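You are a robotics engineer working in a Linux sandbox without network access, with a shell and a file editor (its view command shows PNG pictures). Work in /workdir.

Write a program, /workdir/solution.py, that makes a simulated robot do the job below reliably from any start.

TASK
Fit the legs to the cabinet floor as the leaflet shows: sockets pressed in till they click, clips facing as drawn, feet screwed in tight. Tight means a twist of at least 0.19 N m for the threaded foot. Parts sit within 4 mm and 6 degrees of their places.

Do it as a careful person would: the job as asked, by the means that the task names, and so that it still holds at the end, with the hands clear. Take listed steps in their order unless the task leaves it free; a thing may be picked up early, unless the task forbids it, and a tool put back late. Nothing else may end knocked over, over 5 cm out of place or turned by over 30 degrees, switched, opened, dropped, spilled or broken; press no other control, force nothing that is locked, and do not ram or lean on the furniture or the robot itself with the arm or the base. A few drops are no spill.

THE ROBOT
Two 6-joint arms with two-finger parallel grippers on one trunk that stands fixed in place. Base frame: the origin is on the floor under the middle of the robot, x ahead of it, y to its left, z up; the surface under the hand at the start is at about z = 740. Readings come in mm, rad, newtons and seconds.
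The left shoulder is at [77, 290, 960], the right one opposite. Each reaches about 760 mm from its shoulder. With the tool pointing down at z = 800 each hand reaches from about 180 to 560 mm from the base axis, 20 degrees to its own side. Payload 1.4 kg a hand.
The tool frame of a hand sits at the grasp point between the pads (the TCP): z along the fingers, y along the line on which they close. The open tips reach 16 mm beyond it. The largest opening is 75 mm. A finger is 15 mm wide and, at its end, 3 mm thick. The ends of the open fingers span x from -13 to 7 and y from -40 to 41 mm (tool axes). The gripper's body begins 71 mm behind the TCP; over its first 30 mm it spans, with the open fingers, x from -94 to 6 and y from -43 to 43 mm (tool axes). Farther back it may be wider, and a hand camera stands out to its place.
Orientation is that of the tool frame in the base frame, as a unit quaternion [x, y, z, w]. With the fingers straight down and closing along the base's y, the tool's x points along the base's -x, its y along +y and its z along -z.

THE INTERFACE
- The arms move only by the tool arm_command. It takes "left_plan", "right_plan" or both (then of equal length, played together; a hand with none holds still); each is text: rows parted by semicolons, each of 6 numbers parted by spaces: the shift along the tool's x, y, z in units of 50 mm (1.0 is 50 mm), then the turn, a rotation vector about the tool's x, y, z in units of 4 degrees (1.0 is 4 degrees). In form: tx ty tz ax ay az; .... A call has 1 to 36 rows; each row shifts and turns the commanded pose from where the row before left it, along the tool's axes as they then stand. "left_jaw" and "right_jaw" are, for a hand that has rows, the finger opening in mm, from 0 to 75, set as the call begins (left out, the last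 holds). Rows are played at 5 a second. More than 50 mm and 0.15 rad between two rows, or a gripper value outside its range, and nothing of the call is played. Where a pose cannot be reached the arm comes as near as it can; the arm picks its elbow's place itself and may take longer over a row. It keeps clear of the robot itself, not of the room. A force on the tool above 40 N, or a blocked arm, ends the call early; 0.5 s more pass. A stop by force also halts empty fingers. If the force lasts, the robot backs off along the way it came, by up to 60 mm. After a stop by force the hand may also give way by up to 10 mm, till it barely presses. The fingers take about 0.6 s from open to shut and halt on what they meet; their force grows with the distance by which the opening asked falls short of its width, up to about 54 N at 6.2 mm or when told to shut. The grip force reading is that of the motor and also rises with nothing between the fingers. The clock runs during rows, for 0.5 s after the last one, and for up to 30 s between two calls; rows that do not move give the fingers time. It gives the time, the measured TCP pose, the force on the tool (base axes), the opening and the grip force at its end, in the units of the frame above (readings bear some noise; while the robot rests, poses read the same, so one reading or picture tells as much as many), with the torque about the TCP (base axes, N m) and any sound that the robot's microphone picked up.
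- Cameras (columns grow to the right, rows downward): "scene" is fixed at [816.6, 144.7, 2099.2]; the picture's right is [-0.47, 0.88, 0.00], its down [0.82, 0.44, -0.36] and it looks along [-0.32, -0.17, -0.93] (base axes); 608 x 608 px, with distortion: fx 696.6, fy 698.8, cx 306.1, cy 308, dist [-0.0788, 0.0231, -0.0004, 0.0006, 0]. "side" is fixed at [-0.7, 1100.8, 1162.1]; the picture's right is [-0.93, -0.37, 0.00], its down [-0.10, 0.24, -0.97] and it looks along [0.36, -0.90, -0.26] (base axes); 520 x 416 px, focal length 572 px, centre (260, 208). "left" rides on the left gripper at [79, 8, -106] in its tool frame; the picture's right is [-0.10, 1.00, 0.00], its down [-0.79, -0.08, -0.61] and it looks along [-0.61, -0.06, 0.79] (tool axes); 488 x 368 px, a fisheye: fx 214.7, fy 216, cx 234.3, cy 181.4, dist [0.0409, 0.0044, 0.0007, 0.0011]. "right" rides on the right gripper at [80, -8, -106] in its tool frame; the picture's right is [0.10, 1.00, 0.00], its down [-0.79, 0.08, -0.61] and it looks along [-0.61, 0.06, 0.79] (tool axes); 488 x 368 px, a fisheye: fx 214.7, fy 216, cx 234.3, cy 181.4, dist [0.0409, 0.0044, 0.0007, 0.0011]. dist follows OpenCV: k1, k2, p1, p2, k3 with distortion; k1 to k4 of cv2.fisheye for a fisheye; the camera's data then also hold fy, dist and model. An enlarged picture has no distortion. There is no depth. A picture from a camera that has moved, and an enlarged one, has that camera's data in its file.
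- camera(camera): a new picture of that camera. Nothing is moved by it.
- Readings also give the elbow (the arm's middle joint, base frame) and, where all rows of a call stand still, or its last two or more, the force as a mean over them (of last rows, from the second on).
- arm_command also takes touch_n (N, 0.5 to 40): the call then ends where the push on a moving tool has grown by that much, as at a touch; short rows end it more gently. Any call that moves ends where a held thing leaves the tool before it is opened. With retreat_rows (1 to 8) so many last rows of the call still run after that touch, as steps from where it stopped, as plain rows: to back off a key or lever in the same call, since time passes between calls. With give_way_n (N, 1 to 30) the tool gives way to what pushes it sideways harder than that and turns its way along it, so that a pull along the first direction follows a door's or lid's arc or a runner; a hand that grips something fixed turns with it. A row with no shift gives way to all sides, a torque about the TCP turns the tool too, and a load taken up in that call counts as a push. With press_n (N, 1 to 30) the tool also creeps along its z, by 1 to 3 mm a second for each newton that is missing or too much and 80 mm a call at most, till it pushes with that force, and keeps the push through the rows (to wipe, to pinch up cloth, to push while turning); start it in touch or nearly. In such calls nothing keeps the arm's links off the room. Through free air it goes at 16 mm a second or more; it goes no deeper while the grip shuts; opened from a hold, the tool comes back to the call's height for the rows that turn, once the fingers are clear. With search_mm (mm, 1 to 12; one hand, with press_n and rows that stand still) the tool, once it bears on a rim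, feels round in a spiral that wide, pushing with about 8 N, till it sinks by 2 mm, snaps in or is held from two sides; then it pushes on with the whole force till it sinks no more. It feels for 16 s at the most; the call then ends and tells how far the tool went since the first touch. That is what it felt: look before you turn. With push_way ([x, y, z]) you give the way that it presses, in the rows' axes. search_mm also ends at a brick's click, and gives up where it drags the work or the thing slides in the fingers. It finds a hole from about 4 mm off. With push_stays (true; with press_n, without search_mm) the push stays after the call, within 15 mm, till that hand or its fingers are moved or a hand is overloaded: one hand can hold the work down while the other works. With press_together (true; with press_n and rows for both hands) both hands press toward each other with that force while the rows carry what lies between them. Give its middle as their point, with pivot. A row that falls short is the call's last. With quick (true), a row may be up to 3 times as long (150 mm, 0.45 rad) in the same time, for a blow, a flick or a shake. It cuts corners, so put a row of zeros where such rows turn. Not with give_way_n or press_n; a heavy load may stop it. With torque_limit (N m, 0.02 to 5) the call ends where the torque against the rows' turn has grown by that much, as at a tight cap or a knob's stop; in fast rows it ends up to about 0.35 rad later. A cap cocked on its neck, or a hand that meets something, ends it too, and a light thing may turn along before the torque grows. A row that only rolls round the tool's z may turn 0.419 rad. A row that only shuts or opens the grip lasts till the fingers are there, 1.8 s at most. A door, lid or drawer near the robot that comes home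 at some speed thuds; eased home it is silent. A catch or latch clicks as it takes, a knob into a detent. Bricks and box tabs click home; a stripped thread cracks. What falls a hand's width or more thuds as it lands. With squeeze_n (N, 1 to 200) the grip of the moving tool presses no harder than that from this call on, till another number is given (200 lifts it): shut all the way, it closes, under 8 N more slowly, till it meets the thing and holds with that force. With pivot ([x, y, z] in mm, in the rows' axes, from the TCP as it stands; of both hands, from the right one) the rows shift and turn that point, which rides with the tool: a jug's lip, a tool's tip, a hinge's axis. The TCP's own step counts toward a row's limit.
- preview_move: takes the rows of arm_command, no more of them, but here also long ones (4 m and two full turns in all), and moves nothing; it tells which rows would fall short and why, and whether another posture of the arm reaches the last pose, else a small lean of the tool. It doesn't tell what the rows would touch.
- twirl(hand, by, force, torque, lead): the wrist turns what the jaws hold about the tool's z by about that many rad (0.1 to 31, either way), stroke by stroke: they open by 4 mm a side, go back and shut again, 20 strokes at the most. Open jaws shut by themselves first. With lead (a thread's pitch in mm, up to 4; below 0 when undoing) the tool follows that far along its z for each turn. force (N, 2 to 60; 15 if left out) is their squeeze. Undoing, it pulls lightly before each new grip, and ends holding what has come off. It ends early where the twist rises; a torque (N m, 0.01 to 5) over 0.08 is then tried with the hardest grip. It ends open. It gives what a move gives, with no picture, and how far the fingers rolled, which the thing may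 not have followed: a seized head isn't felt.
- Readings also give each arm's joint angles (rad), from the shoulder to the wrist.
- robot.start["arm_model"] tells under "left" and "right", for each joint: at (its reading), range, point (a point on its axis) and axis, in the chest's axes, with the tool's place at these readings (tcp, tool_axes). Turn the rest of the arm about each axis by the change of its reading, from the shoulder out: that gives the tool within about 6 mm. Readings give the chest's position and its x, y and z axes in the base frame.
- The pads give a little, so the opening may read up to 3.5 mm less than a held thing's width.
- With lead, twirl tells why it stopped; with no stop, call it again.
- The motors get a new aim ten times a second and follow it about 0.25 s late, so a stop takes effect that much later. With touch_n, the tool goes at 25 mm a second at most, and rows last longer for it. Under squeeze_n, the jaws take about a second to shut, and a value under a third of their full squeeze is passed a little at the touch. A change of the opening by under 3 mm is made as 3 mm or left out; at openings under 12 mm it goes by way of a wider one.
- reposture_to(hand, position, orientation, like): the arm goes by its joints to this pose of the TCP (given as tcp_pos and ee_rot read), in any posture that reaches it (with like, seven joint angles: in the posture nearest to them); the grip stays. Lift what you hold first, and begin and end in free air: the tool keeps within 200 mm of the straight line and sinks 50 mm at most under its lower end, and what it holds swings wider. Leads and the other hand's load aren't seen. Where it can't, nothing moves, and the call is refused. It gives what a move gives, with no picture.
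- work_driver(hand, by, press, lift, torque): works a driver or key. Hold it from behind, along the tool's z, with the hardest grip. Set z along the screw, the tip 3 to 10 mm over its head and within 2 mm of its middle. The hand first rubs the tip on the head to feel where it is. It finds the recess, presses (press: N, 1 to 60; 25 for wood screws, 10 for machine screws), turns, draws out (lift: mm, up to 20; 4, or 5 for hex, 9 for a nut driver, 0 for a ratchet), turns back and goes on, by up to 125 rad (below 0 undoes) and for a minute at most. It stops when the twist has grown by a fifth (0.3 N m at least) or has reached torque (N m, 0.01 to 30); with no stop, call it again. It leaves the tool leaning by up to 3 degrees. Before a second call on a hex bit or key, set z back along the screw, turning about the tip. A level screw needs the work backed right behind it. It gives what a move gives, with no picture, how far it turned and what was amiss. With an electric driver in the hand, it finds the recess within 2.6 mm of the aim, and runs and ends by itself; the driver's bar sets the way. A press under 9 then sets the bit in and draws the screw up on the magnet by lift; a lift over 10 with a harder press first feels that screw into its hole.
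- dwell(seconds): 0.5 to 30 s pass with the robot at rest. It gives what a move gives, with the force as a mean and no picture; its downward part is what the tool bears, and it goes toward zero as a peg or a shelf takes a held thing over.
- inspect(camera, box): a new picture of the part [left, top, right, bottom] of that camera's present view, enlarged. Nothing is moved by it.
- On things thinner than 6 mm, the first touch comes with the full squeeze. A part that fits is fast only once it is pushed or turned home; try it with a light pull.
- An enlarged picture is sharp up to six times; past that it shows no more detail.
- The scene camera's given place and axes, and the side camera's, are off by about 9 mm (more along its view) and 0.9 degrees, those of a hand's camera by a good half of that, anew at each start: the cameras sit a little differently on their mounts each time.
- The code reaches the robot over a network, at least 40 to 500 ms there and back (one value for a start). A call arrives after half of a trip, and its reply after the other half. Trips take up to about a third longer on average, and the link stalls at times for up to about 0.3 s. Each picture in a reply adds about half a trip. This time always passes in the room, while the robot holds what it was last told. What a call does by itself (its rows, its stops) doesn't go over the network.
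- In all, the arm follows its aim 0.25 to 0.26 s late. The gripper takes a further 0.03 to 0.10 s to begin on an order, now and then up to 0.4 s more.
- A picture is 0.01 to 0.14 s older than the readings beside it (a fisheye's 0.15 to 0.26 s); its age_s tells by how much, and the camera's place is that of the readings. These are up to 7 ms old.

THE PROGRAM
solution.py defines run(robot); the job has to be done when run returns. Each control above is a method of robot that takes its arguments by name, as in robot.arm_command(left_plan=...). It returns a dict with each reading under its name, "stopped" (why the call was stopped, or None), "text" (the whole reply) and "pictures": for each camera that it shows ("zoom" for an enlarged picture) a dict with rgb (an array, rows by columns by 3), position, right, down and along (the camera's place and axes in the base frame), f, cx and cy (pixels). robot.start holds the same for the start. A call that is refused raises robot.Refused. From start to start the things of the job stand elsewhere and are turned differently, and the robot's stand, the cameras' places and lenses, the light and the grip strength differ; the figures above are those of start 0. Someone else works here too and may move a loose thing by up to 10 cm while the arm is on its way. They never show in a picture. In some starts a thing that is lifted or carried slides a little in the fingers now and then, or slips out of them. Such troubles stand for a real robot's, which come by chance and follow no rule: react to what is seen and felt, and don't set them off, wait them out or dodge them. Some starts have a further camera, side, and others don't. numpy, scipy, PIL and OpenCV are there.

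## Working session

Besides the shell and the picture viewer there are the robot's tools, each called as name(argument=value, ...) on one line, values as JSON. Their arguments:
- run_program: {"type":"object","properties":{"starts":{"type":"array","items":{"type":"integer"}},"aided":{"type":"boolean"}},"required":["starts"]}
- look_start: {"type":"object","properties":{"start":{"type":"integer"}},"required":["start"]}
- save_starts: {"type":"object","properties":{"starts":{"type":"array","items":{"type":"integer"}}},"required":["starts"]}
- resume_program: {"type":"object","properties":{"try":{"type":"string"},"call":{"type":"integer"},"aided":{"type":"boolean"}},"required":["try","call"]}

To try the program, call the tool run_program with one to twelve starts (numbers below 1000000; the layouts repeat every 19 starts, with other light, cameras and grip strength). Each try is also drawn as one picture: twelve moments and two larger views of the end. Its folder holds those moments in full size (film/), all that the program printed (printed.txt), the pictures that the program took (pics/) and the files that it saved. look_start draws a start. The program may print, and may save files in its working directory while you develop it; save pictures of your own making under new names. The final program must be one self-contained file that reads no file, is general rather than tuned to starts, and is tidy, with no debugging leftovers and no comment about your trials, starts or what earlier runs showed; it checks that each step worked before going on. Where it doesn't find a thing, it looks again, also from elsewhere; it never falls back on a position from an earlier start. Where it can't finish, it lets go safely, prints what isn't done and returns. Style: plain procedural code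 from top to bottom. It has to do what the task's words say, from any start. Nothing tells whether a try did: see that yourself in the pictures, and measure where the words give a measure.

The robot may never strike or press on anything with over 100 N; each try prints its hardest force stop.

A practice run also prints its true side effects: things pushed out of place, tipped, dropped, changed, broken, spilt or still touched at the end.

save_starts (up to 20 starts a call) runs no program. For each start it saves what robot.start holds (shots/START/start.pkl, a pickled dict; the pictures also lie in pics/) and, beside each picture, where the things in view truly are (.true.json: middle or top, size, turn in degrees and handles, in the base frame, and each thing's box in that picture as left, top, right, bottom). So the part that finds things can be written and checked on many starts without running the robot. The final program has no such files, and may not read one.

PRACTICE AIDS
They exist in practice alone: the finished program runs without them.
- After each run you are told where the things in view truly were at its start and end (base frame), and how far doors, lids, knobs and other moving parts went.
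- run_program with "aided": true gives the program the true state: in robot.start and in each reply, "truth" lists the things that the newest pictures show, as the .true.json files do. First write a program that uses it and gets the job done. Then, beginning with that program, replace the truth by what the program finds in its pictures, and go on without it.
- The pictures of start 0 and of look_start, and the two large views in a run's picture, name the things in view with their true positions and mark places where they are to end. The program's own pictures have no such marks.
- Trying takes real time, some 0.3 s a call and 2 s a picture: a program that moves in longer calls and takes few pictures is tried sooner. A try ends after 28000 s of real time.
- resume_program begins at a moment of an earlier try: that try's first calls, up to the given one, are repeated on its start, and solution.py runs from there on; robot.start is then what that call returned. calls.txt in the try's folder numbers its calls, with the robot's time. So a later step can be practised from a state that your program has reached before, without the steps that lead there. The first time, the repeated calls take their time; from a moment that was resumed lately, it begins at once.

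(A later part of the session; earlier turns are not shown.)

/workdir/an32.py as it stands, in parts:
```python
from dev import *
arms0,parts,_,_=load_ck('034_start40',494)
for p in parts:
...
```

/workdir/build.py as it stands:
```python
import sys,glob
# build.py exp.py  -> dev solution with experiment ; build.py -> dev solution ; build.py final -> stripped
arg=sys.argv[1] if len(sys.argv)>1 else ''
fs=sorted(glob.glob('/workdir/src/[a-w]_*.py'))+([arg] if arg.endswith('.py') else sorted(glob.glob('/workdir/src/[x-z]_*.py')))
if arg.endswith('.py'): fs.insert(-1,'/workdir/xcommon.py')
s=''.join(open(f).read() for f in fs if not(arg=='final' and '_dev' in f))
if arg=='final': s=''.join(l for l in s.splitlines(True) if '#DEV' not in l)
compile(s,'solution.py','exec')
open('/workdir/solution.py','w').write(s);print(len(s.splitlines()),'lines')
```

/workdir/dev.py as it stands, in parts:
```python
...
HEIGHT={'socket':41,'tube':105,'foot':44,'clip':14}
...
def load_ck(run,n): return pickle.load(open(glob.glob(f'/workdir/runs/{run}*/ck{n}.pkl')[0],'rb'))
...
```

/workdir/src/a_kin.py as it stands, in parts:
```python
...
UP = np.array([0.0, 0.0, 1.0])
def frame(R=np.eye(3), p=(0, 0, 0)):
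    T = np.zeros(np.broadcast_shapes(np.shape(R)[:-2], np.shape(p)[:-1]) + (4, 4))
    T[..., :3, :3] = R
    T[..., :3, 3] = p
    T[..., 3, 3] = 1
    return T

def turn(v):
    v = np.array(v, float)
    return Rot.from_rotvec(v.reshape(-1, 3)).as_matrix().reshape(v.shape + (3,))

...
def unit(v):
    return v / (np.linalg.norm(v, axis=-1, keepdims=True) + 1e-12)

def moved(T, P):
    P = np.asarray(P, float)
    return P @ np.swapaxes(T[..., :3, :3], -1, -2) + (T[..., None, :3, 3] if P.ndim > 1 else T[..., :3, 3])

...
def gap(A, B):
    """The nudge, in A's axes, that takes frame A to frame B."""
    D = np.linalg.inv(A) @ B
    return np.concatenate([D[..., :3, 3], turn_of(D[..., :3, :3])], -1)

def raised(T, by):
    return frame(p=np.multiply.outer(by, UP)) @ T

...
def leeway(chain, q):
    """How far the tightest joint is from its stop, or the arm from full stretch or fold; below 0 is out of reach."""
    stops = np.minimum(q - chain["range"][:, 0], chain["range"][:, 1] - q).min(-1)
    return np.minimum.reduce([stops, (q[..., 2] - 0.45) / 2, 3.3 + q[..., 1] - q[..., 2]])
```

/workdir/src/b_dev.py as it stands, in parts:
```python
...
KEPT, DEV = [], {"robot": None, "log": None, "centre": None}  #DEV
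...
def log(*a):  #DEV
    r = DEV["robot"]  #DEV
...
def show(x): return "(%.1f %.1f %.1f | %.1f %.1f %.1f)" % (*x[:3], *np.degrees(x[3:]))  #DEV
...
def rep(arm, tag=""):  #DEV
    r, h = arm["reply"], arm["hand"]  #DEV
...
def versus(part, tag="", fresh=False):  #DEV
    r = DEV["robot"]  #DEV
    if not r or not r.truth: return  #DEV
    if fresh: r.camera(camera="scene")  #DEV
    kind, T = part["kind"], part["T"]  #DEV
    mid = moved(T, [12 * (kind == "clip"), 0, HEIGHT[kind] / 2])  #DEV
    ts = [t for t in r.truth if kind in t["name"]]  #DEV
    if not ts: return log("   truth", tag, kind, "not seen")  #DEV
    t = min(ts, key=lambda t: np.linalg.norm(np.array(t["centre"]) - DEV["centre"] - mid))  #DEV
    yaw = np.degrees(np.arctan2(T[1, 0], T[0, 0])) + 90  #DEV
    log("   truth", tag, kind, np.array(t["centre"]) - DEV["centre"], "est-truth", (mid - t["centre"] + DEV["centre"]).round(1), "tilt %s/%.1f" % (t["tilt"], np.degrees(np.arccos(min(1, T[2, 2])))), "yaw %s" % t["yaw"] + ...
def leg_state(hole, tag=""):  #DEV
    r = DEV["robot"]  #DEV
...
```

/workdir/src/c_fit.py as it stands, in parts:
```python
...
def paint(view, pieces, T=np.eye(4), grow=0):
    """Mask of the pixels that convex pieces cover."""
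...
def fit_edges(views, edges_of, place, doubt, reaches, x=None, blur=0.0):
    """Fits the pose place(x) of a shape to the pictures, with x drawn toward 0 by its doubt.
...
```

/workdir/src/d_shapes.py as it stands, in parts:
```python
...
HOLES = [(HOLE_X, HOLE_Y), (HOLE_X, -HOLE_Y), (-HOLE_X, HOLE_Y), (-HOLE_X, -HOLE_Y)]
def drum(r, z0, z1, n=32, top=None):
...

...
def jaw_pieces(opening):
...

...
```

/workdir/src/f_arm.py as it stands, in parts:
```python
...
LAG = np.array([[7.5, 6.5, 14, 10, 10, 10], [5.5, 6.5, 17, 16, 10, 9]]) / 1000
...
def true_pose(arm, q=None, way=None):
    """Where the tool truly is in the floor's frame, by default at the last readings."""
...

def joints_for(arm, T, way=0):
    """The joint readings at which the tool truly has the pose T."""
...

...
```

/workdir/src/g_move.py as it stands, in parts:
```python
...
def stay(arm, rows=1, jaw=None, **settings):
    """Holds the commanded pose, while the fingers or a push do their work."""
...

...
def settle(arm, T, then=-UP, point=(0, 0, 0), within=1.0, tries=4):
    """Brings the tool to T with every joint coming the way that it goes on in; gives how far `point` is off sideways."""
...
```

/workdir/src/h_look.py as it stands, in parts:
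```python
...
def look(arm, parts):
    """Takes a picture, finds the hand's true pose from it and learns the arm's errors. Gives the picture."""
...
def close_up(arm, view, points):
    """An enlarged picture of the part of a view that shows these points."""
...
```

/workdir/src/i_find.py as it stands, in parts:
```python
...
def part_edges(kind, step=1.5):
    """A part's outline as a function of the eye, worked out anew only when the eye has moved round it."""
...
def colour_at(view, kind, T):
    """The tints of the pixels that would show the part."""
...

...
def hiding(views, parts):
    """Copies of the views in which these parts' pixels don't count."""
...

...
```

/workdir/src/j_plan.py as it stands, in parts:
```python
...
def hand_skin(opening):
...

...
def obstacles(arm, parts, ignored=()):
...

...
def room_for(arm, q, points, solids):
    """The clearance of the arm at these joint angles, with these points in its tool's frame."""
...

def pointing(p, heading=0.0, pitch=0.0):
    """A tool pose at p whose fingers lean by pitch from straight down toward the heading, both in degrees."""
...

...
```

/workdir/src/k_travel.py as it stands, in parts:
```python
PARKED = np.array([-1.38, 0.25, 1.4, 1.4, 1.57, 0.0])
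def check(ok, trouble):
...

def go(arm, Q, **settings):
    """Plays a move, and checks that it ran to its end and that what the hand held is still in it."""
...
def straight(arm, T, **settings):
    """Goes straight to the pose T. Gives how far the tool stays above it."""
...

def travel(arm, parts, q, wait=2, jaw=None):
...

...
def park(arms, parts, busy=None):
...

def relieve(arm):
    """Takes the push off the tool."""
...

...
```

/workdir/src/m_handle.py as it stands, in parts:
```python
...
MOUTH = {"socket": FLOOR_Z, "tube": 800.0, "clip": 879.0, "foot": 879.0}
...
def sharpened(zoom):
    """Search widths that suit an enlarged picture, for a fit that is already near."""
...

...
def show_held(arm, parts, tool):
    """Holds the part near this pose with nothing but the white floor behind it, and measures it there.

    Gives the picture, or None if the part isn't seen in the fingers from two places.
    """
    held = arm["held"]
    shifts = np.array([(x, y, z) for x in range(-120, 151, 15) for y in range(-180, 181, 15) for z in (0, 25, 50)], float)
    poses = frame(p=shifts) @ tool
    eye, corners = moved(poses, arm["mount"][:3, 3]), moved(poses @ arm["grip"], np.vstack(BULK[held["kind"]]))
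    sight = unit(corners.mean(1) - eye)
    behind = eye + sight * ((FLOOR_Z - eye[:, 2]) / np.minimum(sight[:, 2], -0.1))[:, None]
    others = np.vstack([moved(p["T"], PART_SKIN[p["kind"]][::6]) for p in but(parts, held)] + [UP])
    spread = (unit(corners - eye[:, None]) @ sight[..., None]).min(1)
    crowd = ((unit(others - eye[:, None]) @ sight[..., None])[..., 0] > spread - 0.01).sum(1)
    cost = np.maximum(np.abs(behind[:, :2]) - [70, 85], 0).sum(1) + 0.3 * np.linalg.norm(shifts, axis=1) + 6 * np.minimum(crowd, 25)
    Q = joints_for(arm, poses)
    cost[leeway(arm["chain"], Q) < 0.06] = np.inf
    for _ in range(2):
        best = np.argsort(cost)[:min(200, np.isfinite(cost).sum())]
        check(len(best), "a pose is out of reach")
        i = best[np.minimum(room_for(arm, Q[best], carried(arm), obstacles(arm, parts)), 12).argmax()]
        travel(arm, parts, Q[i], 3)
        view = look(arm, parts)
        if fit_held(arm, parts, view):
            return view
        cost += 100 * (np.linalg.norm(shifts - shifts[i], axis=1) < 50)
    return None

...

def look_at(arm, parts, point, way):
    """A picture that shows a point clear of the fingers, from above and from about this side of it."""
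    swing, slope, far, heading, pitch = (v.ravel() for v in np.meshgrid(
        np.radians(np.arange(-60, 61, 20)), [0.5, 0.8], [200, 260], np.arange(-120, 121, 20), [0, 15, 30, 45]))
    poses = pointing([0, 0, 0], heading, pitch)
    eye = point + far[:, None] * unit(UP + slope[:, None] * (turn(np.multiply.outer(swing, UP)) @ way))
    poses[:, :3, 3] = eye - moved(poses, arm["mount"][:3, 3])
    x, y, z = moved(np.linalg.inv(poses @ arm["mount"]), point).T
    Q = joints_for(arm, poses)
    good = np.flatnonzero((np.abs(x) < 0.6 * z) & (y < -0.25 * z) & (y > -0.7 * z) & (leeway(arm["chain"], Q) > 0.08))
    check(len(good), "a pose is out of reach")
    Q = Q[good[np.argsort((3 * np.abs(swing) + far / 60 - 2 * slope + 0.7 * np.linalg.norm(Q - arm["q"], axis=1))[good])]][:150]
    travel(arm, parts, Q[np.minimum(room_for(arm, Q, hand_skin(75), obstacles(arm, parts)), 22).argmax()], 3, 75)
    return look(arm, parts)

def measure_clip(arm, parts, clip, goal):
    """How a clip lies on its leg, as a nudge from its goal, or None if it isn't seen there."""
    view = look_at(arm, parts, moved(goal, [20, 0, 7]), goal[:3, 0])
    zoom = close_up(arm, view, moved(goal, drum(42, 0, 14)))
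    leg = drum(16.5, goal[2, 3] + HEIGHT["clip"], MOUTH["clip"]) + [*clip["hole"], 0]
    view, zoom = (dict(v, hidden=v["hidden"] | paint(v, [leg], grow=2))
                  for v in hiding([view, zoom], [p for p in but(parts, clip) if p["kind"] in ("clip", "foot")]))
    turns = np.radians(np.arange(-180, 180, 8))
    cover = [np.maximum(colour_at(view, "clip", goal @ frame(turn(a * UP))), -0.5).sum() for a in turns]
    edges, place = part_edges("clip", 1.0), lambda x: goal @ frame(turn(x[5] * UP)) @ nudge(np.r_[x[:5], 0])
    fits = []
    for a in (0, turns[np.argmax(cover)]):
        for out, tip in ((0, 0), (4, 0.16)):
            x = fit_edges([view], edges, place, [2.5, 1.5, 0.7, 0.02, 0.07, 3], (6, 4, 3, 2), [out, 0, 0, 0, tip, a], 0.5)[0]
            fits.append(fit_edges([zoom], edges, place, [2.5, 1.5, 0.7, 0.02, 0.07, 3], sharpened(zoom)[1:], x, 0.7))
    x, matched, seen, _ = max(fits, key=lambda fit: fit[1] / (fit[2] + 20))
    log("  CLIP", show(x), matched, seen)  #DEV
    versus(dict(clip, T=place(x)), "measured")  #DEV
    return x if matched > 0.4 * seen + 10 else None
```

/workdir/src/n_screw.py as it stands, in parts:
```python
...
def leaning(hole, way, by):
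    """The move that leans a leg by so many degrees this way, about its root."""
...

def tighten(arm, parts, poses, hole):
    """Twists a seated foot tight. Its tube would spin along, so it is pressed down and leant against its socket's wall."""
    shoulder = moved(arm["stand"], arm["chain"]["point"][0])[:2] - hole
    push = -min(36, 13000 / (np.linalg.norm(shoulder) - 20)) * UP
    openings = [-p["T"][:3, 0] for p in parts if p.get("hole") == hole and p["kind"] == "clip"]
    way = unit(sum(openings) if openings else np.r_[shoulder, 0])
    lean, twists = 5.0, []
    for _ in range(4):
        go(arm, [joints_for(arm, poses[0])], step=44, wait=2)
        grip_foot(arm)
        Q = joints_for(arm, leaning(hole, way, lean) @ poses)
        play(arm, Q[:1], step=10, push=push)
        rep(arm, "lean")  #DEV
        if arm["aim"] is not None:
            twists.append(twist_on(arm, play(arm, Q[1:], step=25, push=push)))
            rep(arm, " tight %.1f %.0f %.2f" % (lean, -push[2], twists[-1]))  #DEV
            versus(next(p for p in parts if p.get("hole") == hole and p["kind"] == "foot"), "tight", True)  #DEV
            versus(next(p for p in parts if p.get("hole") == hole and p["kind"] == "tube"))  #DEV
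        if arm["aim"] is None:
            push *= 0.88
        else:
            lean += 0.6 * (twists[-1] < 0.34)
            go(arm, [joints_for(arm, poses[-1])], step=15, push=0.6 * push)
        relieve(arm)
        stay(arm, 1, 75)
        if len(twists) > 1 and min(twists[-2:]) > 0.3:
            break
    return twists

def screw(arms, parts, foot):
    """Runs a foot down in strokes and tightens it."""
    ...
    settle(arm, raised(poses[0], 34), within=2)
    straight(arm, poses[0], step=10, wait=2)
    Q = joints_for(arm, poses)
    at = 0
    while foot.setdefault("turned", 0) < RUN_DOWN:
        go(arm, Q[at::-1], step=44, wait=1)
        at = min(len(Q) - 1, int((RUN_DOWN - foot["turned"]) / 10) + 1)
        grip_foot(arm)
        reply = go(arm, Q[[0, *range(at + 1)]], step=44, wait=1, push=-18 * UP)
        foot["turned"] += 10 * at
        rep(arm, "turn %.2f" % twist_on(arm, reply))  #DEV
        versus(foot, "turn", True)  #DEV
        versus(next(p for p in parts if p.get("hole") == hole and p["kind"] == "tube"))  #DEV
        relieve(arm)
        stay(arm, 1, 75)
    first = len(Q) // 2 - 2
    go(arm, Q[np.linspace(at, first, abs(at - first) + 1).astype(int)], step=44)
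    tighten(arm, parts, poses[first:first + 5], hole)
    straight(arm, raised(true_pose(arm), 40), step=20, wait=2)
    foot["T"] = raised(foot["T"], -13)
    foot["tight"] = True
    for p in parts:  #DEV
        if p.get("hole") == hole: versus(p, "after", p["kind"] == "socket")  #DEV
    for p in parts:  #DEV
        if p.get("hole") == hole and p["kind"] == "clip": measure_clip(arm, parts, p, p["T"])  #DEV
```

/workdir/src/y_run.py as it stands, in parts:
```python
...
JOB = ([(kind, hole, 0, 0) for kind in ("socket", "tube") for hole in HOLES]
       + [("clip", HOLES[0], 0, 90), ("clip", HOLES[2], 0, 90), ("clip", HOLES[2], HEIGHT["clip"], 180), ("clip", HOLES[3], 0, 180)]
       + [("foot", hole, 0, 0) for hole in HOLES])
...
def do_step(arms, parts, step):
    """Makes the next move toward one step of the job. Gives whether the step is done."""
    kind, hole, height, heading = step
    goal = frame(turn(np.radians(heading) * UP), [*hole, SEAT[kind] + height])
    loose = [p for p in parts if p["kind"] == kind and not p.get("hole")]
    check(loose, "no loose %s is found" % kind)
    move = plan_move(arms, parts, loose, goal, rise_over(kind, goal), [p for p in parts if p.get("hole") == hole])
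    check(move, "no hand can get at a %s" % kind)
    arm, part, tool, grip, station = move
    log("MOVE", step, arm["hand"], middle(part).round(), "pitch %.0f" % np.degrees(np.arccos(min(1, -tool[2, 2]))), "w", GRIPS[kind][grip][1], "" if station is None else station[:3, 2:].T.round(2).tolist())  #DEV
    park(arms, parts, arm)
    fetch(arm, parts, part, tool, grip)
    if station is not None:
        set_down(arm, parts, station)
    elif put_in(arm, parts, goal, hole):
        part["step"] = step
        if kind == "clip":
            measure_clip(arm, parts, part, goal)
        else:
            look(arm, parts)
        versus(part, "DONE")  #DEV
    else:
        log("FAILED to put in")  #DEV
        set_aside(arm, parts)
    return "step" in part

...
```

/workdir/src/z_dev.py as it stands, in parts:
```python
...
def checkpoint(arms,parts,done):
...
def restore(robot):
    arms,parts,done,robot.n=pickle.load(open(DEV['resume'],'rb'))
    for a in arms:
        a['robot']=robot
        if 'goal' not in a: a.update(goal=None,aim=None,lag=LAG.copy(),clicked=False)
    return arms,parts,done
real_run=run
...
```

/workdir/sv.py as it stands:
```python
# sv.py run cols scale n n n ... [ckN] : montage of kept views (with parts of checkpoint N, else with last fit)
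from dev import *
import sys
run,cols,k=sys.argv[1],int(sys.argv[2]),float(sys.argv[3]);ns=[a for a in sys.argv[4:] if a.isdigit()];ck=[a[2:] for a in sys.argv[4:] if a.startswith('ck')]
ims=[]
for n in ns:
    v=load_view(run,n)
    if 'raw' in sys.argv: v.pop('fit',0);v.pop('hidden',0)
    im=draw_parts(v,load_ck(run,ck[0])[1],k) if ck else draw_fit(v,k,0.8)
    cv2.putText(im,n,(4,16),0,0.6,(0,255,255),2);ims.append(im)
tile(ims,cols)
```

```bash
cd /workdir; python3 - <<'EOF'
s=open('src/m_handle.py').read()
i=s.index('def look_at(')
look_at=s[i:s.index('def measure_clip(')]
open('src/m_handle.py','w').write(s[:i].rstrip('\n')+'\n')
open('src/o_clips.py','w').write('''
# A clip's plate outweighs its ring, so it tips over the rim that it rests on, unless the ring's ends bear on the tube.
RIM, OUTWARD = 20.3, 2.7

'''+look_at+'''def clip_pose(goal, x):
    """A clip's pose on its leg, from its shift outward, aside and up, its roll and tip over the rim, and its turn."""
    return goal @ frame(turn(x[5] * UP)) @ frame(turn([x[3], x[4], 0]), [RIM, x[1], x[2]]) @ frame(p=[x[0] - RIM, 0, 0])

def measure_clip(arm, parts, clip):
    """Finds how a clip lies on its leg, from beside its plate."""
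    goal, hole = clip["goal"], clip["hole"]
    leg = [drum(16.5, goal[2, 3] + HEIGHT["clip"], MOUTH["clip"]) + [*hole, 0]]
    over = [p for p in parts if p["kind"] in ("clip", "foot") and p.get("hole") and p["T"][2, 3] > goal[2, 3] + 10]
    edges, doubt = part_edges("clip", 1.0), [3, 2, 1.5, 0.03, 0.5, 3]
    turns = np.radians(np.arange(-180, 180, 6))
    for swing in (0, 0, 0.7, -0.7, 2):
        side = unit(clip["T"][:3, 1] * [1, 1, 0])
        side = turn(swing * UP) @ side * -np.sign(side[:2] @ hole)
        view = look_at(arm, parts, moved(clip["T"], [15, 0, 7]), side)
        view, zoom = (dict(v, hidden=v["hidden"] | paint(v, leg, grow=2))
                      for v in hiding([view, close_up(arm, view, moved(goal, drum(42, 0, 14)))], over))
        cover = np.array([colour_at(view, "clip", goal @ frame(turn(a * UP))).sum() for a in turns])
        peaks = np.flatnonzero((cover >= np.roll(cover, 1)) & (cover > np.roll(cover, -1)))
        fits = []
        for a in (clip.get("lie", np.zeros(6))[5], *turns[peaks[np.argsort(-cover[peaks])[:3]]]):
            for out, tip in ((OUTWARD, 0.04), (-1, 0.22)):
                x = fit_edges([view], edges, lambda x: clip_pose(goal, x), doubt, (6, 4, 3, 2), [out, 0, 0, 0, tip, a], 0.5)[0]
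                fits.append(fit_edges([zoom], edges, lambda x: clip_pose(goal, x), doubt, sharpened(zoom)[1:], x, 0.7))
        x, matched, seen, _ = max(fits, key=lambda fit: fit[1] ** 1.5 / (fit[2] + 20))
        log("  CLIP", zoom["n"], show(x), matched, seen)  #DEV
        fit_edges([zoom], edges, lambda x: clip_pose(goal, x), doubt, (2,), x, 0.7); KEPT[-1]["fit"] = zoom.get("fit")  #DEV
        if matched > 0.35 * seen + 10 and np.abs(x[:3]).max() < 6:
            clip.update(lie=x, T=clip_pose(goal, x))
            if matched > 0.5 * seen + 15 and abs(side @ clip["T"][:3, 0]) < 0.75:
                return
    check(False, "a clip isn't seen on its leg")

def sits_well(clip):
    return "lie" in clip and np.hypot(*clip["lie"][3:5] * [0.6, 1]) < np.radians(3.6) and abs(clip["lie"][5]) < np.radians(3.6)

# The tool's poses in a clip's frame for taking its plate by the ends or by the faces, each with its width and a cost.
PLATE_GRIPS = ([(pointing([34, 0, 8], heading, pitch) @ frame(p=[0, 0, -9]), 44, 6 + (pitch / 25) ** 2)
                for heading in (0, 180) for pitch in range(-70, 71, 10)]
               + [(frame(turn([0, roll, 0]), [33.15, side * 14, 5]) @ pointing([0, 0, 0], 90 * side * way, -pitch * way) @ frame(p=[0, 0, -11]),
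                   4.7, (pitch / 25) ** 2 - 60 * roll) for side in (-1, 1) for way in (-1, 1) for pitch in range(20, 66, 5) for roll in (0, -0.07, -0.14)])

def plan_turn(arms, parts, clip):
    """The arm, the grip's width and the hand's poses that take a clip by its plate as far toward its goal as one grip can."""
    goal, x = clip["goal"], clip["lie"]
    turns = np.linspace(x[5], 0, int(abs(x[5]) / 0.17) + 2)
    level = [clip_pose(goal, [OUTWARD + PULL[0], 0, 0, 0, PULL[1], a]) for a in turns]
    best = (np.inf,)
    for arm in arms:
        solids = obstacles(arm, parts, [clip])
        for grip, width, cost in PLATE_GRIPS:
            start = clip["T"] if width > 10 else frame(level[0][:3, :3], moved(clip["T"], [33, 0, 7]) - level[0][:3, :3] @ [33, 0, 7])
            poses = np.array([start, *level]) @ grip
            Q = joints_for(arm, poses[:, None] @ frame(p=np.multiply.outer([0, -20, -45], UP)))
            spare = leeway(arm["chain"], Q).min(1)
            count = np.argmin(np.r_[spare > 0.06, False])
            if count > 2:
                room = room_for(arm, Q[:count].reshape(-1, 6), hand_skin(width + 12), solids).reshape(-1, 3).min(1)
                count = np.argmin(np.r_[room > 2, False])
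            if count > 2:
                cost += 300 / (room[:count].min() ** 2 + 5) + 0.25 / spare[:count].min() + (len(poses) - count) * 8 + 25 * (count < len(poses))
                best = min(best, (cost, arm, width, poses[:count]), key=lambda plan: plan[0])
    check(len(best) > 1, "no hand can get at a clip's plate")
    return best[1:]

PULL = [0.8, -0.02]
def turn_clip(arms, parts, clip):
    """Takes a clip by its plate, levels it, turns it toward its goal and lets go of it with its ring's ends against the tube."""
    arm, width, poses = plan_turn(arms, parts, clip)
    log("TURN", clip["hole"], arm["hand"], width, len(poses), "way", (poses[0][:3, 2] @ clip["T"][:3, :3]).round(2), PULL)  #DEV
    back = lambda T, by: T @ frame(p=-by * UP)
    park(arms, parts, arm)
    travel(arm, parts, joints_for(arm, back(poses[0], 45)), 3, width + 12)
    look(arm, parts)
    settle(arm, back(poses[0], 22), poses[0][:3, 2])
    straight(arm, poses[0], step=6, wait=2)
    miss = gap(poses[0], true_pose(arm))[:3]
    rep(arm, "at plate %s" % miss.round(1))  #DEV
    check(np.linalg.norm(miss) < 5, "the fingers met something beside a clip")
    stay(arm, 1, 0, squeeze_n=30)
    stay(arm, 2)
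    rep(arm, "shut")  #DEV
    leg_state(clip["hole"], "shut")  #DEV
    poses = poses[1:] @ frame(p=gap(poses[0], true_pose(arm))[:3] * [1, 0, 1] * (width > 10))
    outward = unit(poses[-1][:3, 3] * [1, 1, 0] - [*clip["hole"], 0]) if width > 10 else poses[-1][:3, 1] * np.sign(poses[-1][:2, 1] @ (poses[-1][:2, 3] - clip["hole"]))
    go(arm, joints_for(arm, frame(p=2 * UP - 2 * outward) @ poses), step=8, wait=1)
    settle(arm, poses[-1], unit(outward - 0.5 * UP), within=1.2, tries=2)
    rep(arm, "placed %s" % ((true_pose(arm) - poses[-1])[:3, 3] @ clip["goal"][:3, :3]).round(1))  #DEV
    leg_state(clip["hole"], "placed")  #DEV
    stay(arm, 4, width + 12)
    leg_state(clip["hole"], "opened")  #DEV
    straight(arm, back(true_pose(arm), 45), step=10)
    leg_state(clip["hole"], "left")  #DEV
    x = gap(clip["goal"], poses[-1] @ np.linalg.inv(poses[0]) @ clip_pose(clip["goal"], clip["lie"] * [0, 0, 0, 0, 0, 1]))
    clip.update(lie=np.r_[OUTWARD, 0, 0, 0, 0, x[5]], T=clip_pose(clip["goal"], np.r_[OUTWARD, 0, 0, 0, 0, x[5]]))

def set_clips(arms, parts, hole):
    """Brings a leg's clips level and to face as drawn. Gives whether they sit so."""
    clips = sorted((p for p in parts if p["kind"] == "clip" and p.get("hole") == hole), key=lambda p: -p["goal"][2, 3])
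    for _ in range(10):
        arm = arms[int(hole[1] < 0)]
        park(arms, parts, arm)
        for clip in clips:
            measure_clip(arm, parts, clip)
        leg_state(hole, "seen")  #DEV
        amiss = [clip for clip in clips if not sits_well(clip)]
        if not amiss:
            return True
        turn_clip(arms, parts, amiss[-1])
    return False
''')
s=open('src/n_screw.py').read()
s=s.replace('''    openings = [-p["T"][:3, 0] for p in parts if p.get("hole") == hole and p["kind"] == "clip"]
    way = unit(sum(openings) if openings else np.r_[shoulder, 0])
''','').replace('def tighten(arm, parts, poses, hole):','def tighten(arm, parts, poses, hole, way):')
s=s.replace('''    Q = joints_for(arm, poses)
    at = 0
''','''    openings = [-p["T"][:3, 0] for p in parts if p.get("hole") == hole and p["kind"] == "clip"]
    way = unit(sum(openings) if openings else (moved(arm["stand"], arm["chain"]["point"][0]) - [*hole, 0]) * [1, 1, 0])
    Q, leant = joints_for(arm, poses), joints_for(arm, leaning(hole, way, 4.0) @ poses)
    at = 0
''').replace('''        reply = go(arm, Q[[0, *range(at + 1)]], step=44, wait=1, push=-18 * UP)
''','''        reply = go(arm, leant[[0, 0, *range(at + 1)]], step=44, wait=1, push=-18 * UP)
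''').replace('''["kind"] == "tube"))  #DEV
        relieve(arm)
        stay(arm, 1, 75)
    first''','''["kind"] == "tube"))  #DEV
        leg_state(hole, "turn")  #DEV
        go(arm, Q[[at]], step=10, wait=1)
        stay(arm, 1, 75)
    first''').replace('poses[first:first + 5], hole)','poses[first:first + 5], hole, way)')
s=s[:s.index('    for p in parts:  #DEV\n        if p.get("hole") == hole: versus(p, "after"')]+'    leg_state(hole, "tight")  #DEV\n'
open('src/n_screw.py','w').write(s)
s=open('src/y_run.py').read()
s=s.replace('''        if kind == "clip":
            measure_clip(arm, parts, part, goal)
        else:
            look(arm, parts)
''','''        part["goal"] = goal
        look(arm, parts)
''')
open('src/y_run.py','w').write(s)
s=open('src/b_dev.py').read().replace('12 * (kind == "clip")','13 * (kind == "clip")')
open('src/b_dev.py','w').write(s)
EOF
cat > exp.py <<'EOF'
def work(arms, parts, done=0):
    for p in parts: p.setdefault("goal", p["T"])
    for hole in (HOLES[0], HOLES[2], HOLES[3]):
        foot = next(p for p in parts if p["kind"] == "foot" and p["hole"] == hole)
        if not foot.get("tight"): screw(arms, parts, foot)
    checkpoint(arms, parts, 20)
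    for hole in (HOLES[0], HOLES[2], HOLES[3]):
        try: log("RESULT", set_clips(arms, parts, hole))
        except RuntimeError as e:
            log("SETBACK", e)
            for arm in arms:
                if np.abs(arm["q"] - PARKED).max() > 0.2:
                    relieve(arm); straight(arm, true_pose(arm) @ frame(p=-30 * UP), step=10)
EOF
echo '{"until":99,"tmax":2300,"resume":"/workdir/runs/034_start40/ck494.pkl","start":40}' > dev.json; python3 build.py
cat > an33.py <<'EOF'
from dev import *
arms0,parts,_,_=load_ck('034_start40',494)
for p in parts:
    p['goal']=p['T']
    if p['kind']=='foot': p['T']=raised(p['T'],-13)
for lay in [(0,0),(50,-50),(150,150)]:
    arms=[dict(a,errors=a['errors']*0,rest=np.eye(4),stand=frame(p=[-335-lay[0],105-lay[1],0])) for a in arms0]
    for clip in sorted([p for p in parts if p['kind']=='clip'],key=lambda p:JOB.index(p['step']) if 0 else (p['hole'],p['T'][2,3])):
        out=[];t=time.time()
        for yaw in (10,-10,-30,-60,-100):
            clip['lie']=np.r_[-1,0,0,0,0.23*(clip['hole']!=HOLES[2] or clip['goal'][2,3]>805),np.radians(yaw)];clip['T']=clip_pose(clip['goal'],clip['lie'])
            try: arm,w,poses=plan_turn(arms,parts,clip);out.append('%s%s%d/%d'%(arm['hand'][0],'EF'[w<10],len(poses),int(abs(np.radians(yaw))/.17)+3))
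            except RuntimeError: out.append('--')
        clip['T']=clip['goal'];print(lay,clip['hole'],clip['goal'][2,3],*out,'%.0fs'%(time.time()-t))
EOF
python3 an33.py
```

```text
1762 lines
(0, 0) (-85.0, -160.0) 800.0 rF4/4 rF4/4 rF6/6 rF9/9 rE4/13 2s
(0, 0) (-85.0, 160.0) 800.0 -- lE4/4 lE6/6 lE9/9 rF9/13 4s
(0, 0) (-85.0, 160.0) 814.0 rF4/4 lF3/4 -- -- lE12/13 3s
(0, 0) (85.0, 160.0) 800.0 lE4/4 lE4/4 lE6/6 lF7/9 lF11/13 3s
(50, -50) (-85.0, -160.0) 800.0 rF4/4 rF4/4 rF6/6 rF9/9 rE8/13 2s
(50, -50) (-85.0, 160.0) 800.0 -- lE4/4 lE6/6 lE7/9 lF7/13 4s
(50, -50) (-85.0, 160.0) 814.0 rF4/4 rF4/4 -- lE9/9 lE13/13 3s
(50, -50) (85.0, 160.0) 800.0 lE4/4 lE4/4 lF4/6 lF7/9 lF11/13 3s
(150, 150) (-85.0, -160.0) 800.0 rF4/4 rF4/4 lF6/6 lE9/9 lE13/13 3s
(150, 150) (-85.0, 160.0) 800.0 lE4/4 lE4/4 lE6/6 lE9/9 lF6/13 2s
(150, 150) (-85.0, 160.0) 814.0 lF4/4 lF4/4 lF6/6 lE9/9 lE13/13 4s
(150, 150) (85.0, 160.0) 800.0 lE4/4 -- lF4/6 lF7/9 -- 2s
```

resume_program(try="034_start40", call=494, aided=true)

```text
start 40: the program ran to its end; ended at 1766 s after 482 calls; force stops 0; side effects: none; picture: runs/038_start40/film.png
truly, at the start (base frame, mm): leg tube middle [289.0, 279.0, 804.0], turned -124.0 degrees; leg tube middle [428.0, -417.0, 804.0], turned -90.0 degrees; leg tube middle [494.0, 107.0, 804.0], turned -90.0 degrees; leg tube middle [494.0, -417.0, 804.0], turned -90.0 degrees; kickboard clip middle [252.0, 206.0, 759.0], turned -96.0 degrees; kickboard clip middle [252.0, -515.0, 759.0], turned -92.0 degrees; kickboard clip middle [335.0, 205.0, 759.0], turned -88.0 degrees; kickboard clip middle [335.0, -516.0, 759.0], turned -84.0 degrees; leg socket middle [243.0, 133.0, 772.0], turned 88.0 degrees; threaded foot middle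 [413.0, 270.0, 774.0], turned -75.0 degrees; leg socket middle [265.0, -427.0, 772.0], turned -90.0 degrees; threaded foot middle [422.0, -500.0, 774.0], turned -90.0 degrees; leg socket middle [350.0, 117.0, 772.0], turned -90.0 degrees; threaded foot middle [452.0, 178.0, 774.0], turned 64.0 degrees; leg socket middle [350.0, -427.0, 772.0], turned -90.0 degrees; threaded foot middle [505.0, -500.0, 774.0], turned -90.0 degrees
truly, at the end (base frame, mm): leg tube middle [472.0, 5.0, 826.0], turned 95.0 degrees; leg tube middle [470.0, -315.0, 826.0], turned -75.0 degrees; leg tube middle [301.0, 6.0, 826.0], turned 51.0 degrees; leg tube middle [301.0, -315.0, 826.0], turned 97.0 degrees; kickboard clip middle [308.0, 16.0, 807.0], turned 149.0 degrees; kickboard clip middle [292.0, 16.0, 822.0], turned -139.0 degrees; kickboard clip middle [471.0, 18.0, 808.0], turned -177.0 degrees; kickboard clip middle [285.0, -315.0, 808.0], turned -89.0 degrees; leg socket middle [471.0, 5.0, 779.0], turned -166.0 degrees; threaded foot middle [472.0, 5.0, 871.0], turned 113.0 degrees; leg socket middle [470.0, -315.0, 779.0], turned -43.0 degrees; threaded foot middle [470.0, -315.0, 883.0], turned -67.0 degrees; leg socket middle [301.0, 5.0, 779.0], turned -113.0 degrees; threaded foot middle [301.0, 6.0, 871.0], turned -163.0 degrees; leg socket middle [300.0, -315.0, 779.0], turned -6.0 degrees; threaded foot middle [300.0, -315.0, 871.0], turned 115.0 degrees
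```

```bash
cd /workdir; cat > lg.sh <<'EOF'
#!/bin/bash
# lg.sh run pattern [width] : compact log lines
grep -hE "$2" /workdir/runs/$1*/log.txt | sed -E 's/^#([0-9]+) t[0-9]+ c[0-9]+ +/\1 /; s/ Q \[[^]]*\]//; s/ [lr] \[[^]]*\] F/ F/; s/ f\([^)]*\)//; s/ +/ /g' | cut -c1-${3:-120}
EOF
chmod +x lg.sh; ./lg.sh 038 "strokes|LEG (turn|tight)|CHECK" | awk '{printf "%s\n",$0}' | cut -c1-100; python3 tight.py 038 | cut -c1-280;  ./lg.sh 038 "TURN|CLIP|at plate|placed|LEG (sh|op|le|se)|RESULT|SETB|STOP|shut"
```

```text
494 strokes (85.0, 160.0) left 14 pitch 25
505 LEG turn c(0 12 z797 t12 y-177) t(2 -3 z773 t4 y-66)
512 LEG turn c(0 12 z797 t12 y-179) t(0 -2 z773 t2 y-76)
519 LEG turn c(3 13 z797 t12 y171) t(1 -2 z773 t2 y-85)
526 LEG turn c(5 12 z797 t12 y162) t(0 -2 z773 t2 y-94)
533 LEG turn c(6 11 z797 t12 y157) t(0 -2 z773 t3 y-103)
540 LEG turn c(8 10 z797 t12 y146) t(0 -2 z773 t3 y-111)
547 LEG turn c(9 9 z797 t12 y139) t(0 -2 z773 t2 y-119)
554 LEG turn c(11 8 z796 t13 y130) t(0 -2 z773 t3 y-128)
561 LEG turn c(13 6 z796 t14 y119) t(1 -2 z773 t3 y-159)
598 LEG tight c(8 -11 z797 t14 y36) t(0 0 z774 t0 y47)
598 strokes (-85.0, 160.0) left 17 pitch 0
608 LEG turn c(1 13 z800 t0 y-179) c(-12 0 z811 t11 y-92) t(2 0 z773 t3 y-125)
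616 LEG turn c(1 13 z800 t0 y-179) c(-13 0 z810 t12 y-91) t(1 0 z773 t2 y-131)
624 LEG turn c(1 13 z800 t0 y-179) c(-13 -1 z811 t13 y-91) t(2 -1 z773 t2 y-139)
632 LEG turn c(1 13 z800 t0 y-179) c(-12 1 z811 t13 y-98) t(2 -1 z773 t3 y-146)
640 LEG turn c(1 13 z800 t0 y-179) c(-12 2 z811 t12 y-102) t(2 0 z773 t2 y-152)
648 LEG turn c(1 13 z800 t0 y-179) c(-11 3 z811 t10 y-105) t(2 -1 z773 t3 y-161)
656 LEG turn c(1 13 z800 t1 y180) c(-12 2 z811 t12 y-103) t(2 -1 z773 t2 y-174)
663 LEG turn c(5 13 z800 t1 y168) c(-9 5 z812 t10 y-125) t(3 -3 z773 t6 y164)
692 LEG tight c(7 11 z800 t0 y149) c(-9 11 z810 t14 y-139) t(0 1 z774 t0 y51)
692 strokes (-85.0, -160.0) right 17 pitch 0
704 LEG turn c(-13 0 z797 t11 y-89) t(2 0 z773 t3 y-118)
712 LEG turn c(-12 3 z797 t12 y-98) t(2 0 z773 t4 y-126)
720 LEG turn c(-12 5 z797 t13 y-110) t(2 0 z773 t3 y-136)
728 LEG turn c(-11 7 z797 t13 y-119) t(2 0 z773 t3 y-143)
736 LEG turn c(-10 7 z798 t10 y-121) t(2 0 z773 t3 y-152)
744 LEG turn c(-9 7 z800 t0 y-122) t(3 0 z773 t4 y-161)
752 LEG turn c(-10 7 z800 t0 y-122) t(3 0 z773 t4 y-170)
759 LEG turn c(-4 13 z796 t14 y-154) t(4 0 z773 t5 y160)
780 LEG tight c(5 13 z796 t16 y159) t(0 0 z774 t0 y95)
780 CHECKPOINT 780 done 20
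038_start40
  85 160 left 14 pitch 25: u[0.13 F17 z0 t2 r+122 s+8] u[0.12 F17 z9 t3 r+122 s+8] u[0.18 F17 z7 t3 r+88 s+32] i[5.0 27 0.27 F24 z7 t4 r+7 s+33] i[5.6 27 0.27 F25 z6 t4 r+0 s+40] i[6.2 27 0.33 F24 z6 t5 r+3 s+37] i[6.8 27 0.28 F25 z6 t5 r+1 s+40] 
  -85 160 left 17 pitch 0: u[0.09 F15 z9 t3 r+151 s+9] u[0.08 F15 z8 t2 r+145 s+13] u[0.25 F16 z6 t6 r+16 s+22] i[5.0 36 0.30 F32 z6 t5 r+6 s+33] i[5.6 36 0.35 F31 z6 t5 r+0 s+39] i[5.6 36 0.31 F32 z6 t6 r+0 s+39] 
  -85 -160 right 17 pitch 0: u[0.08 F14 z9 t4 r+152 s+8] u[0.11 F15 z7 t4 r+150 s+10] u[0.26 F17 z7 t5 r+8 s+30] i[5.0 36 0.35 F31 z6 t6 r+14 s+25] i[5.0 36 0.44 F30 z5 t6 r+1 s+37] 
785 CLIP 785 (-0.4 0.2 0.0 | 2.0 12.1 -145.1) 98 125
786 LEG seen c(8 -11 z796 t14 y34) t(0 0 z774 t0 y47)
786 TURN (85.0, 160.0) right 4.7 9 way [ 0.12 0.85 -0.52] [0.8, -0.02]
795 at plate [-2.1 -0. -1. ] F [-3.51, -2.89, 2.27] w 17.0 
797 shut F [-5.11, -3.78, 5.11] w 4.4 
798 LEG shut c(8 -10 z799 t5 y37) t(1 1 z774 t0 y47)
802 placed [-0.7 1.1 2.7] F [-9.52, -0.82, 3.01] w 4.1 
803 LEG placed c(14 3 z800 t4 y102) t(0 0 z774 t0 y65)
805 LEG opened c(15 3 z797 t9 y104) t(0 0 z774 t0 y65)
807 LEG left c(15 3 z797 t9 y104) t(0 0 z774 t0 y65)
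813 CLIP 813 (2.8 -0.7 0.2 | -1.6 6.5 -76.1) 91 107
814 LEG seen c(15 3 z797 t9 y104) t(0 0 z774 t0 y65)
814 TURN (85.0, 160.0) left 4.7 8 way [ 0.08 -0.8 -0.59] [0.8, -0.02]
820 at plate [-2.3 -0.1 -1.6] F [-5.15, 3.49, 2.0] w 16.3 
822 shut F [-3.59, 3.83, 3.69] w 4.1 
823 LEG shut c(15 2 z800 t1 y103) t(2 -2 z773 t4 y62)
827 placed [-2.9 -0.1 2.1] F [-3.45, 0.65, 6.16] w 4.1 
828 LEG placed c(6 10 z800 t1 y159) t(2 -2 z773 t4 y84)
830 LEG opened c(6 11 z797 t8 y158) t(2 -3 z773 t6 y85)
832 LEG left c(6 12 z797 t11 y154) t(0 1 z774 t0 y86)
835 CLIP 835 (-0.4 -0.4 0.1 | 1.0 14.1 -28.2) 124 151
836 LEG seen c(7 12 z796 t15 y152) t(0 0 z774 t0 y87)
836 TURN (85.0, 160.0) left 44 5 way [-0.34 0. -0.94] [0.8, -0.02]
842 at plate [-0.3 1.4 1.8] F [7.8, -0.93, -1.81] w 57.3 
844 shut F [2.33, 0.22, -0.08] w 43.0 
845 LEG shut c(7 12 z796 t15 y150) t(0 0 z774 t0 y87)
848 placed [-0.9 1.1 -0.5] F [-0.02, -0.64, 2.28] w 43.0 
849 LEG placed c(-1 14 z800 t1 y178) t(-1 0 z774 t0 y91)
851 LEG opened c(0 15 z798 t7 y179) t(-1 0 z774 t0 y91)
853 LEG left c(0 15 z798 t7 y179) t(-1 0 z774 t0 y91)
856 CLIP 856 (1.3 2.1 1.2 | 0.6 5.9 -1.5) 114 176
857 LEG seen c(0 15 z798 t7 y179) t(-1 0 z774 t0 y91)
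857 TURN (85.0, 160.0) left 44 3 way [-0.34 0. -0.94] [0.8, -0.02]
863 at plate [-1.1 -0.8 0. ] F [0.33, 0.81, 2.35] w 57.0 
865 shut F [-2.36, 1.74, 2.97] w 43.0 
866 LEG shut c(0 15 z798 t7 y179) t(-1 0 z774 t0 y91)
869 placed [-1. -1.3 2.2] F [5.55, -2.98, -1.28] w 43.0 
870 LEG placed c(1 14 z800 t1 y180) t(1 0 z774 t0 y92)
872 LEG opened c(1 15 z798 t7 y179) t(1 0 z774 t0 y92)
874 LEG left c(1 15 z798 t7 y179) t(1 0 z774 t0 y92)
877 CLIP 877 (1.3 1.4 2.2 | 0.9 6.3 -1.4) 119 167
878 LEG seen c(1 15 z798 t7 y179) t(1 0 z774 t0 y92)
878 TURN (85.0, 160.0) left 44 3 way [-0.34 -0. -0.94] [0.8, -0.02]
885 at plate [ 0.2 -1.3 -0.7] F [0.53, 0.54, 2.34] w 54.7 
887 shut F [-0.02, 1.27, 3.71] w 43.0 
888 LEG shut c(1 15 z798 t7 y179) t(1 0 z774 t0 y92)
891 placed [-2. -1.5 2.3] F [0.97, -1.53, 2.76] w 43.0 
892 LEG placed c(1 13 z800 t1 y-180) t(1 0 z774 t0 y94)
894 LEG opened c(1 14 z797 t9 y179) t(1 0 z774 t0 y94)
896 LEG left c(1 14 z797 t9 y179) t(1 0 z774 t0 y94)
899 CLIP 899 (0.5 0.7 1.8 | 0.6 8.5 -1.6) 115 161
900 LEG seen c(1 14 z797 t9 y179) t(1 0 z774 t0 y94)
900 TURN (85.0, 160.0) left 44 3 way [-0.34 0. -0.94] [0.8, -0.02]
905 at plate [-0.8 0.9 -0.5] F [0.63, 0.74, 2.16] w 57.3 
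907 shut F [0.93, 1.16, 3.0] w 43.0 
908 LEG shut c(0 14 z797 t11 y-177) t(1 0 z774 t0 y94)
910 placed [-2.6 0.7 1.4] F [-1.59, -0.38, 3.02] w 43.0 
911 LEG placed c(0 12 z799 t2 y-176) t(1 0 z774 t0 y95)
913 LEG opened c(0 13 z799 t3 y-176) t(1 0 z774 t0 y95)
915 LEG left c(0 13 z799 t3 y-176) t(1 0 z774 t0 y95)
918 CLIP 918 (-0.4 0.9 2.5 | 0.8 2.8 3.0) 113 150
919 LEG seen c(0 13 z799 t3 y-176) t(1 0 z774 t0 y95)
919 RESULT True
922 CLIP 922 (-0.5 -1.3 0.4 | -0.5 11.2 -49.5) 83 109
925 CLIP 925 (0.8 -1.9 0.9 | -0.8 -0.2 -31.2) 144 173
926 LEG seen c(7 11 z800 t0 y149) c(-9 11 z810 t13 y-139) t(0 1 z774 t0 y51)
926 SETBACK no hand can get at a clip's plate
934 CLIP 934 (0.8 1.1 1.7 | 3.1 11.4 -110.8) 164 224
937 CLIP 937 (0.3 0.9 -0.5 | 0.4 9.9 -110.3) 138 179
938 LEG seen c(5 14 z796 t16 y160) t(0 1 z774 t0 y95)
938 TURN (-85.0, -160.0) right 44 9 way [-0.17 0. -0.98] [0.8, -0.02]
942 at plate [-0.8 -1.8 0.2] F [-0.24, 0.76, 2.26] w 57.7 
944 shut F [1.21, 1.8, 3.02] w 43.0 
945 LEG shut c(6 13 z796 t15 y157) t(0 0 z774 t0 y95)
948 placed [-1.8 0.2 0.6] F [0.26, -1.37, 2.65] w 43.0 
949 LEG placed c(-9 9 z800 t5 y-139) t(0 0 z774 t0 y97)
951 LEG opened c(-9 10 z796 t13 y-139) t(0 0 z774 t0 y97)
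953 LEG left c(-9 10 z796 t13 y-139) t(0 0 z774 t0 y97)
956 CLIP 956 (0.2 1.0 -1.0 | 1.6 7.0 -48.4) 126 156
957 LEG seen c(-9 10 z796 t13 y-139) t(0 0 z774 t0 y97)
957 TURN (-85.0, -160.0) right 4.7 7 way [ 0.13 0.4 -0.91] [0.8, -0.02]
961 at plate [ 0.3 1.1 -0.2] F [-0.17, 1.02, 2.41] w 17.2 
963 shut F [0.72, 2.15, 3.93] w 4.4 
964 LEG shut c(-9 9 z800 t3 y-138) t(0 0 z774 t0 y96)
967 placed [-0.1 -0.9 -0.1] F [3.46, 1.37, -1.86] w 4.1 
968 LEG placed c(-14 0 z801 t3 y-90) t(0 0 z774 t0 y97)
970 LEG opened c(-15 0 z798 t5 y-89) t(1 0 z774 t0 y97)
972 LEG left c(-15 0 z798 t6 y-89) t(1 0 z774 t0 y97)
975 CLIP 975 (1.9 -1.3 2.7 | -0.9 2.2 0.8) 148 188
976 LEG seen c(-15 0 z798 t6 y-89) t(1 0 z774 t0 y97)
976 RESULT True
```

```bash
cd /workdir
python3 sv.py 038 3 0.9 975 956 937 856 918 922
```

```text
(no output)
```

View /workdir/v/m.png

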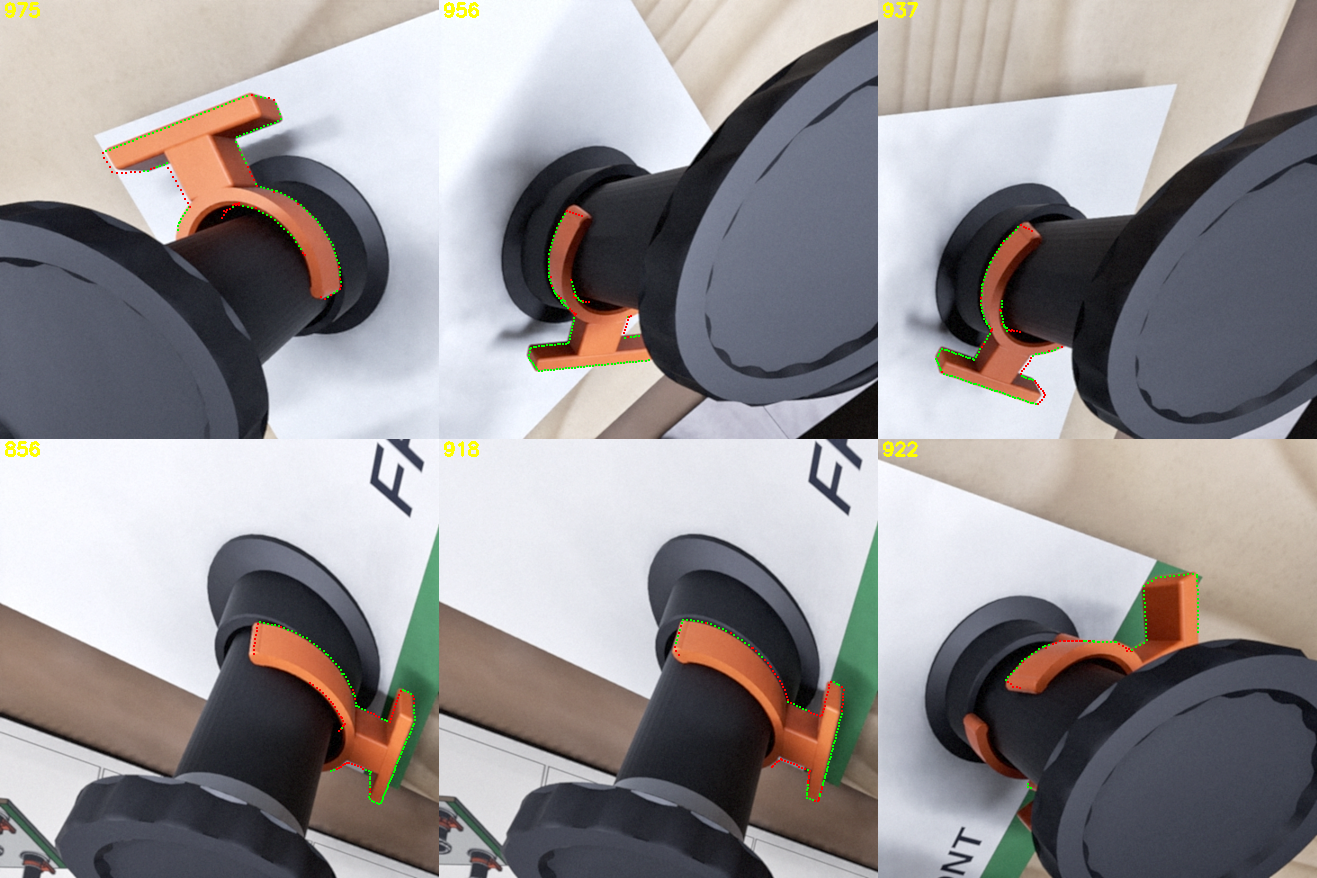

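```bash
cd /workdir; python3 - <<'EOF'
s=open('src/o_clips.py').read()
a,b=s.index('def look_at('),s.index('def clip_pose(')
s=s[:a]+'''def look_at(arm, parts, point, way):
    """A picture that shows a point clear of the fingers and of other legs, from low down on about this side of it."""
    swing, slope, far, heading, pitch = (v.ravel() for v in np.meshgrid(
        np.radians(np.arange(-45, 46, 15)), [0.6, 0.9, 1.3], [170, 220], np.arange(-180, 180, 20), [-20, 0, 20, 40]))
    poses = pointing([0, 0, 0], heading, pitch)
    eye = point + far[:, None] * unit(UP + slope[:, None] * (turn(np.multiply.outer(swing, UP)) @ way))
    poses[:, :3, 3] = eye - moved(poses, arm["mount"][:3, 3])
    sight = unit(moved(np.linalg.inv(poses @ arm["mount"]), point))
    hand = unit(moved(np.linalg.inv(arm["mount"]), np.vstack(jaw_pieces(75))))
    good = np.flatnonzero((sight[:, 2] > 0.8) & (np.abs(sight[:, 1]) < 0.5) & ((sight @ hand.T).max(1) < 0.965))
    Q = joints_for(arm, poses[good])
    cost = (3 * np.abs(swing) + far / 100 - 2 * slope)[good] + 0.5 * np.linalg.norm(Q - arm["q"], axis=1)
    reached = leeway(arm["chain"], Q) > 0.08
    check(reached.any(), "a pose is out of reach")
    Q = Q[reached][np.argsort(cost[reached])[:400]]
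    travel(arm, parts, Q[np.minimum(room_for(arm, Q, hand_skin(75), obstacles(arm, parts)), 18).argmax()], 3, 75)
    return look(arm, parts)

'''+s[b:]
s=s.replace('''    settle(arm, poses[-1], unit(outward - 0.5 * UP), within=1.2, tries=2)
''','''    straight(arm, poses[-1], step=3, wait=3)
''').replace('frame(p=2 * UP - 2 * outward) @ poses','frame(p=2 * UP - (1 + PULL[0]) * outward) @ poses')
s=s.replace('''log("  CLIP", zoom["n"], show(x), matched, seen)''','''log("  CLIP", zoom["n"], show(x), matched, seen, moved(np.linalg.inv(clip_pose(goal, x)), view["T"][:3, 3]).round())''')
open('src/o_clips.py','w').write(s)
s=open('src/z_dev.py').read()
s=s.replace("""        if 'goal' not in a: a.update(goal=None,aim=None,lag=LAG.copy(),clicked=False)
""","""        if DEV.get('call',robot.n)!=robot.n: a['aim']=None;a['q']=np.array(robot.start[a['hand']+'_joint angles'])[a['chain']['used']]
    robot.n=DEV.get('call',robot.n)
""")
open('src/z_dev.py','w').write(s)
EOF
cat > exp.py <<'EOF'
def work(arms, parts, done=0):
    for hole in (HOLES[3], HOLES[0]):
        clip = next(p for p in parts if p["kind"] == "clip" and p["hole"] == hole)
        arm = arms[int(hole[1] < 0)]
        park(arms, parts, arm)
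        measure_clip(arm, parts, clip)
        for pull in (3, 5, 8, 3, 5, 8):
            PULL[0] = pull
            turn_clip(arms, parts, clip)
            park(arms, parts, arm)
            measure_clip(arm, parts, clip)
            leg_state(hole, "seen")
EOF
echo '{"until":99,"tmax":2600,"resume":"/workdir/runs/038_start40/ck780.pkl","start":40,"call":976}' > dev.json; python3 build.py; tail -2 runs/038_start40/calls.txt | cut -c1-200
```

```text
1766 lines
975 1765.7 s inspect
976 1766.1 s camera
```

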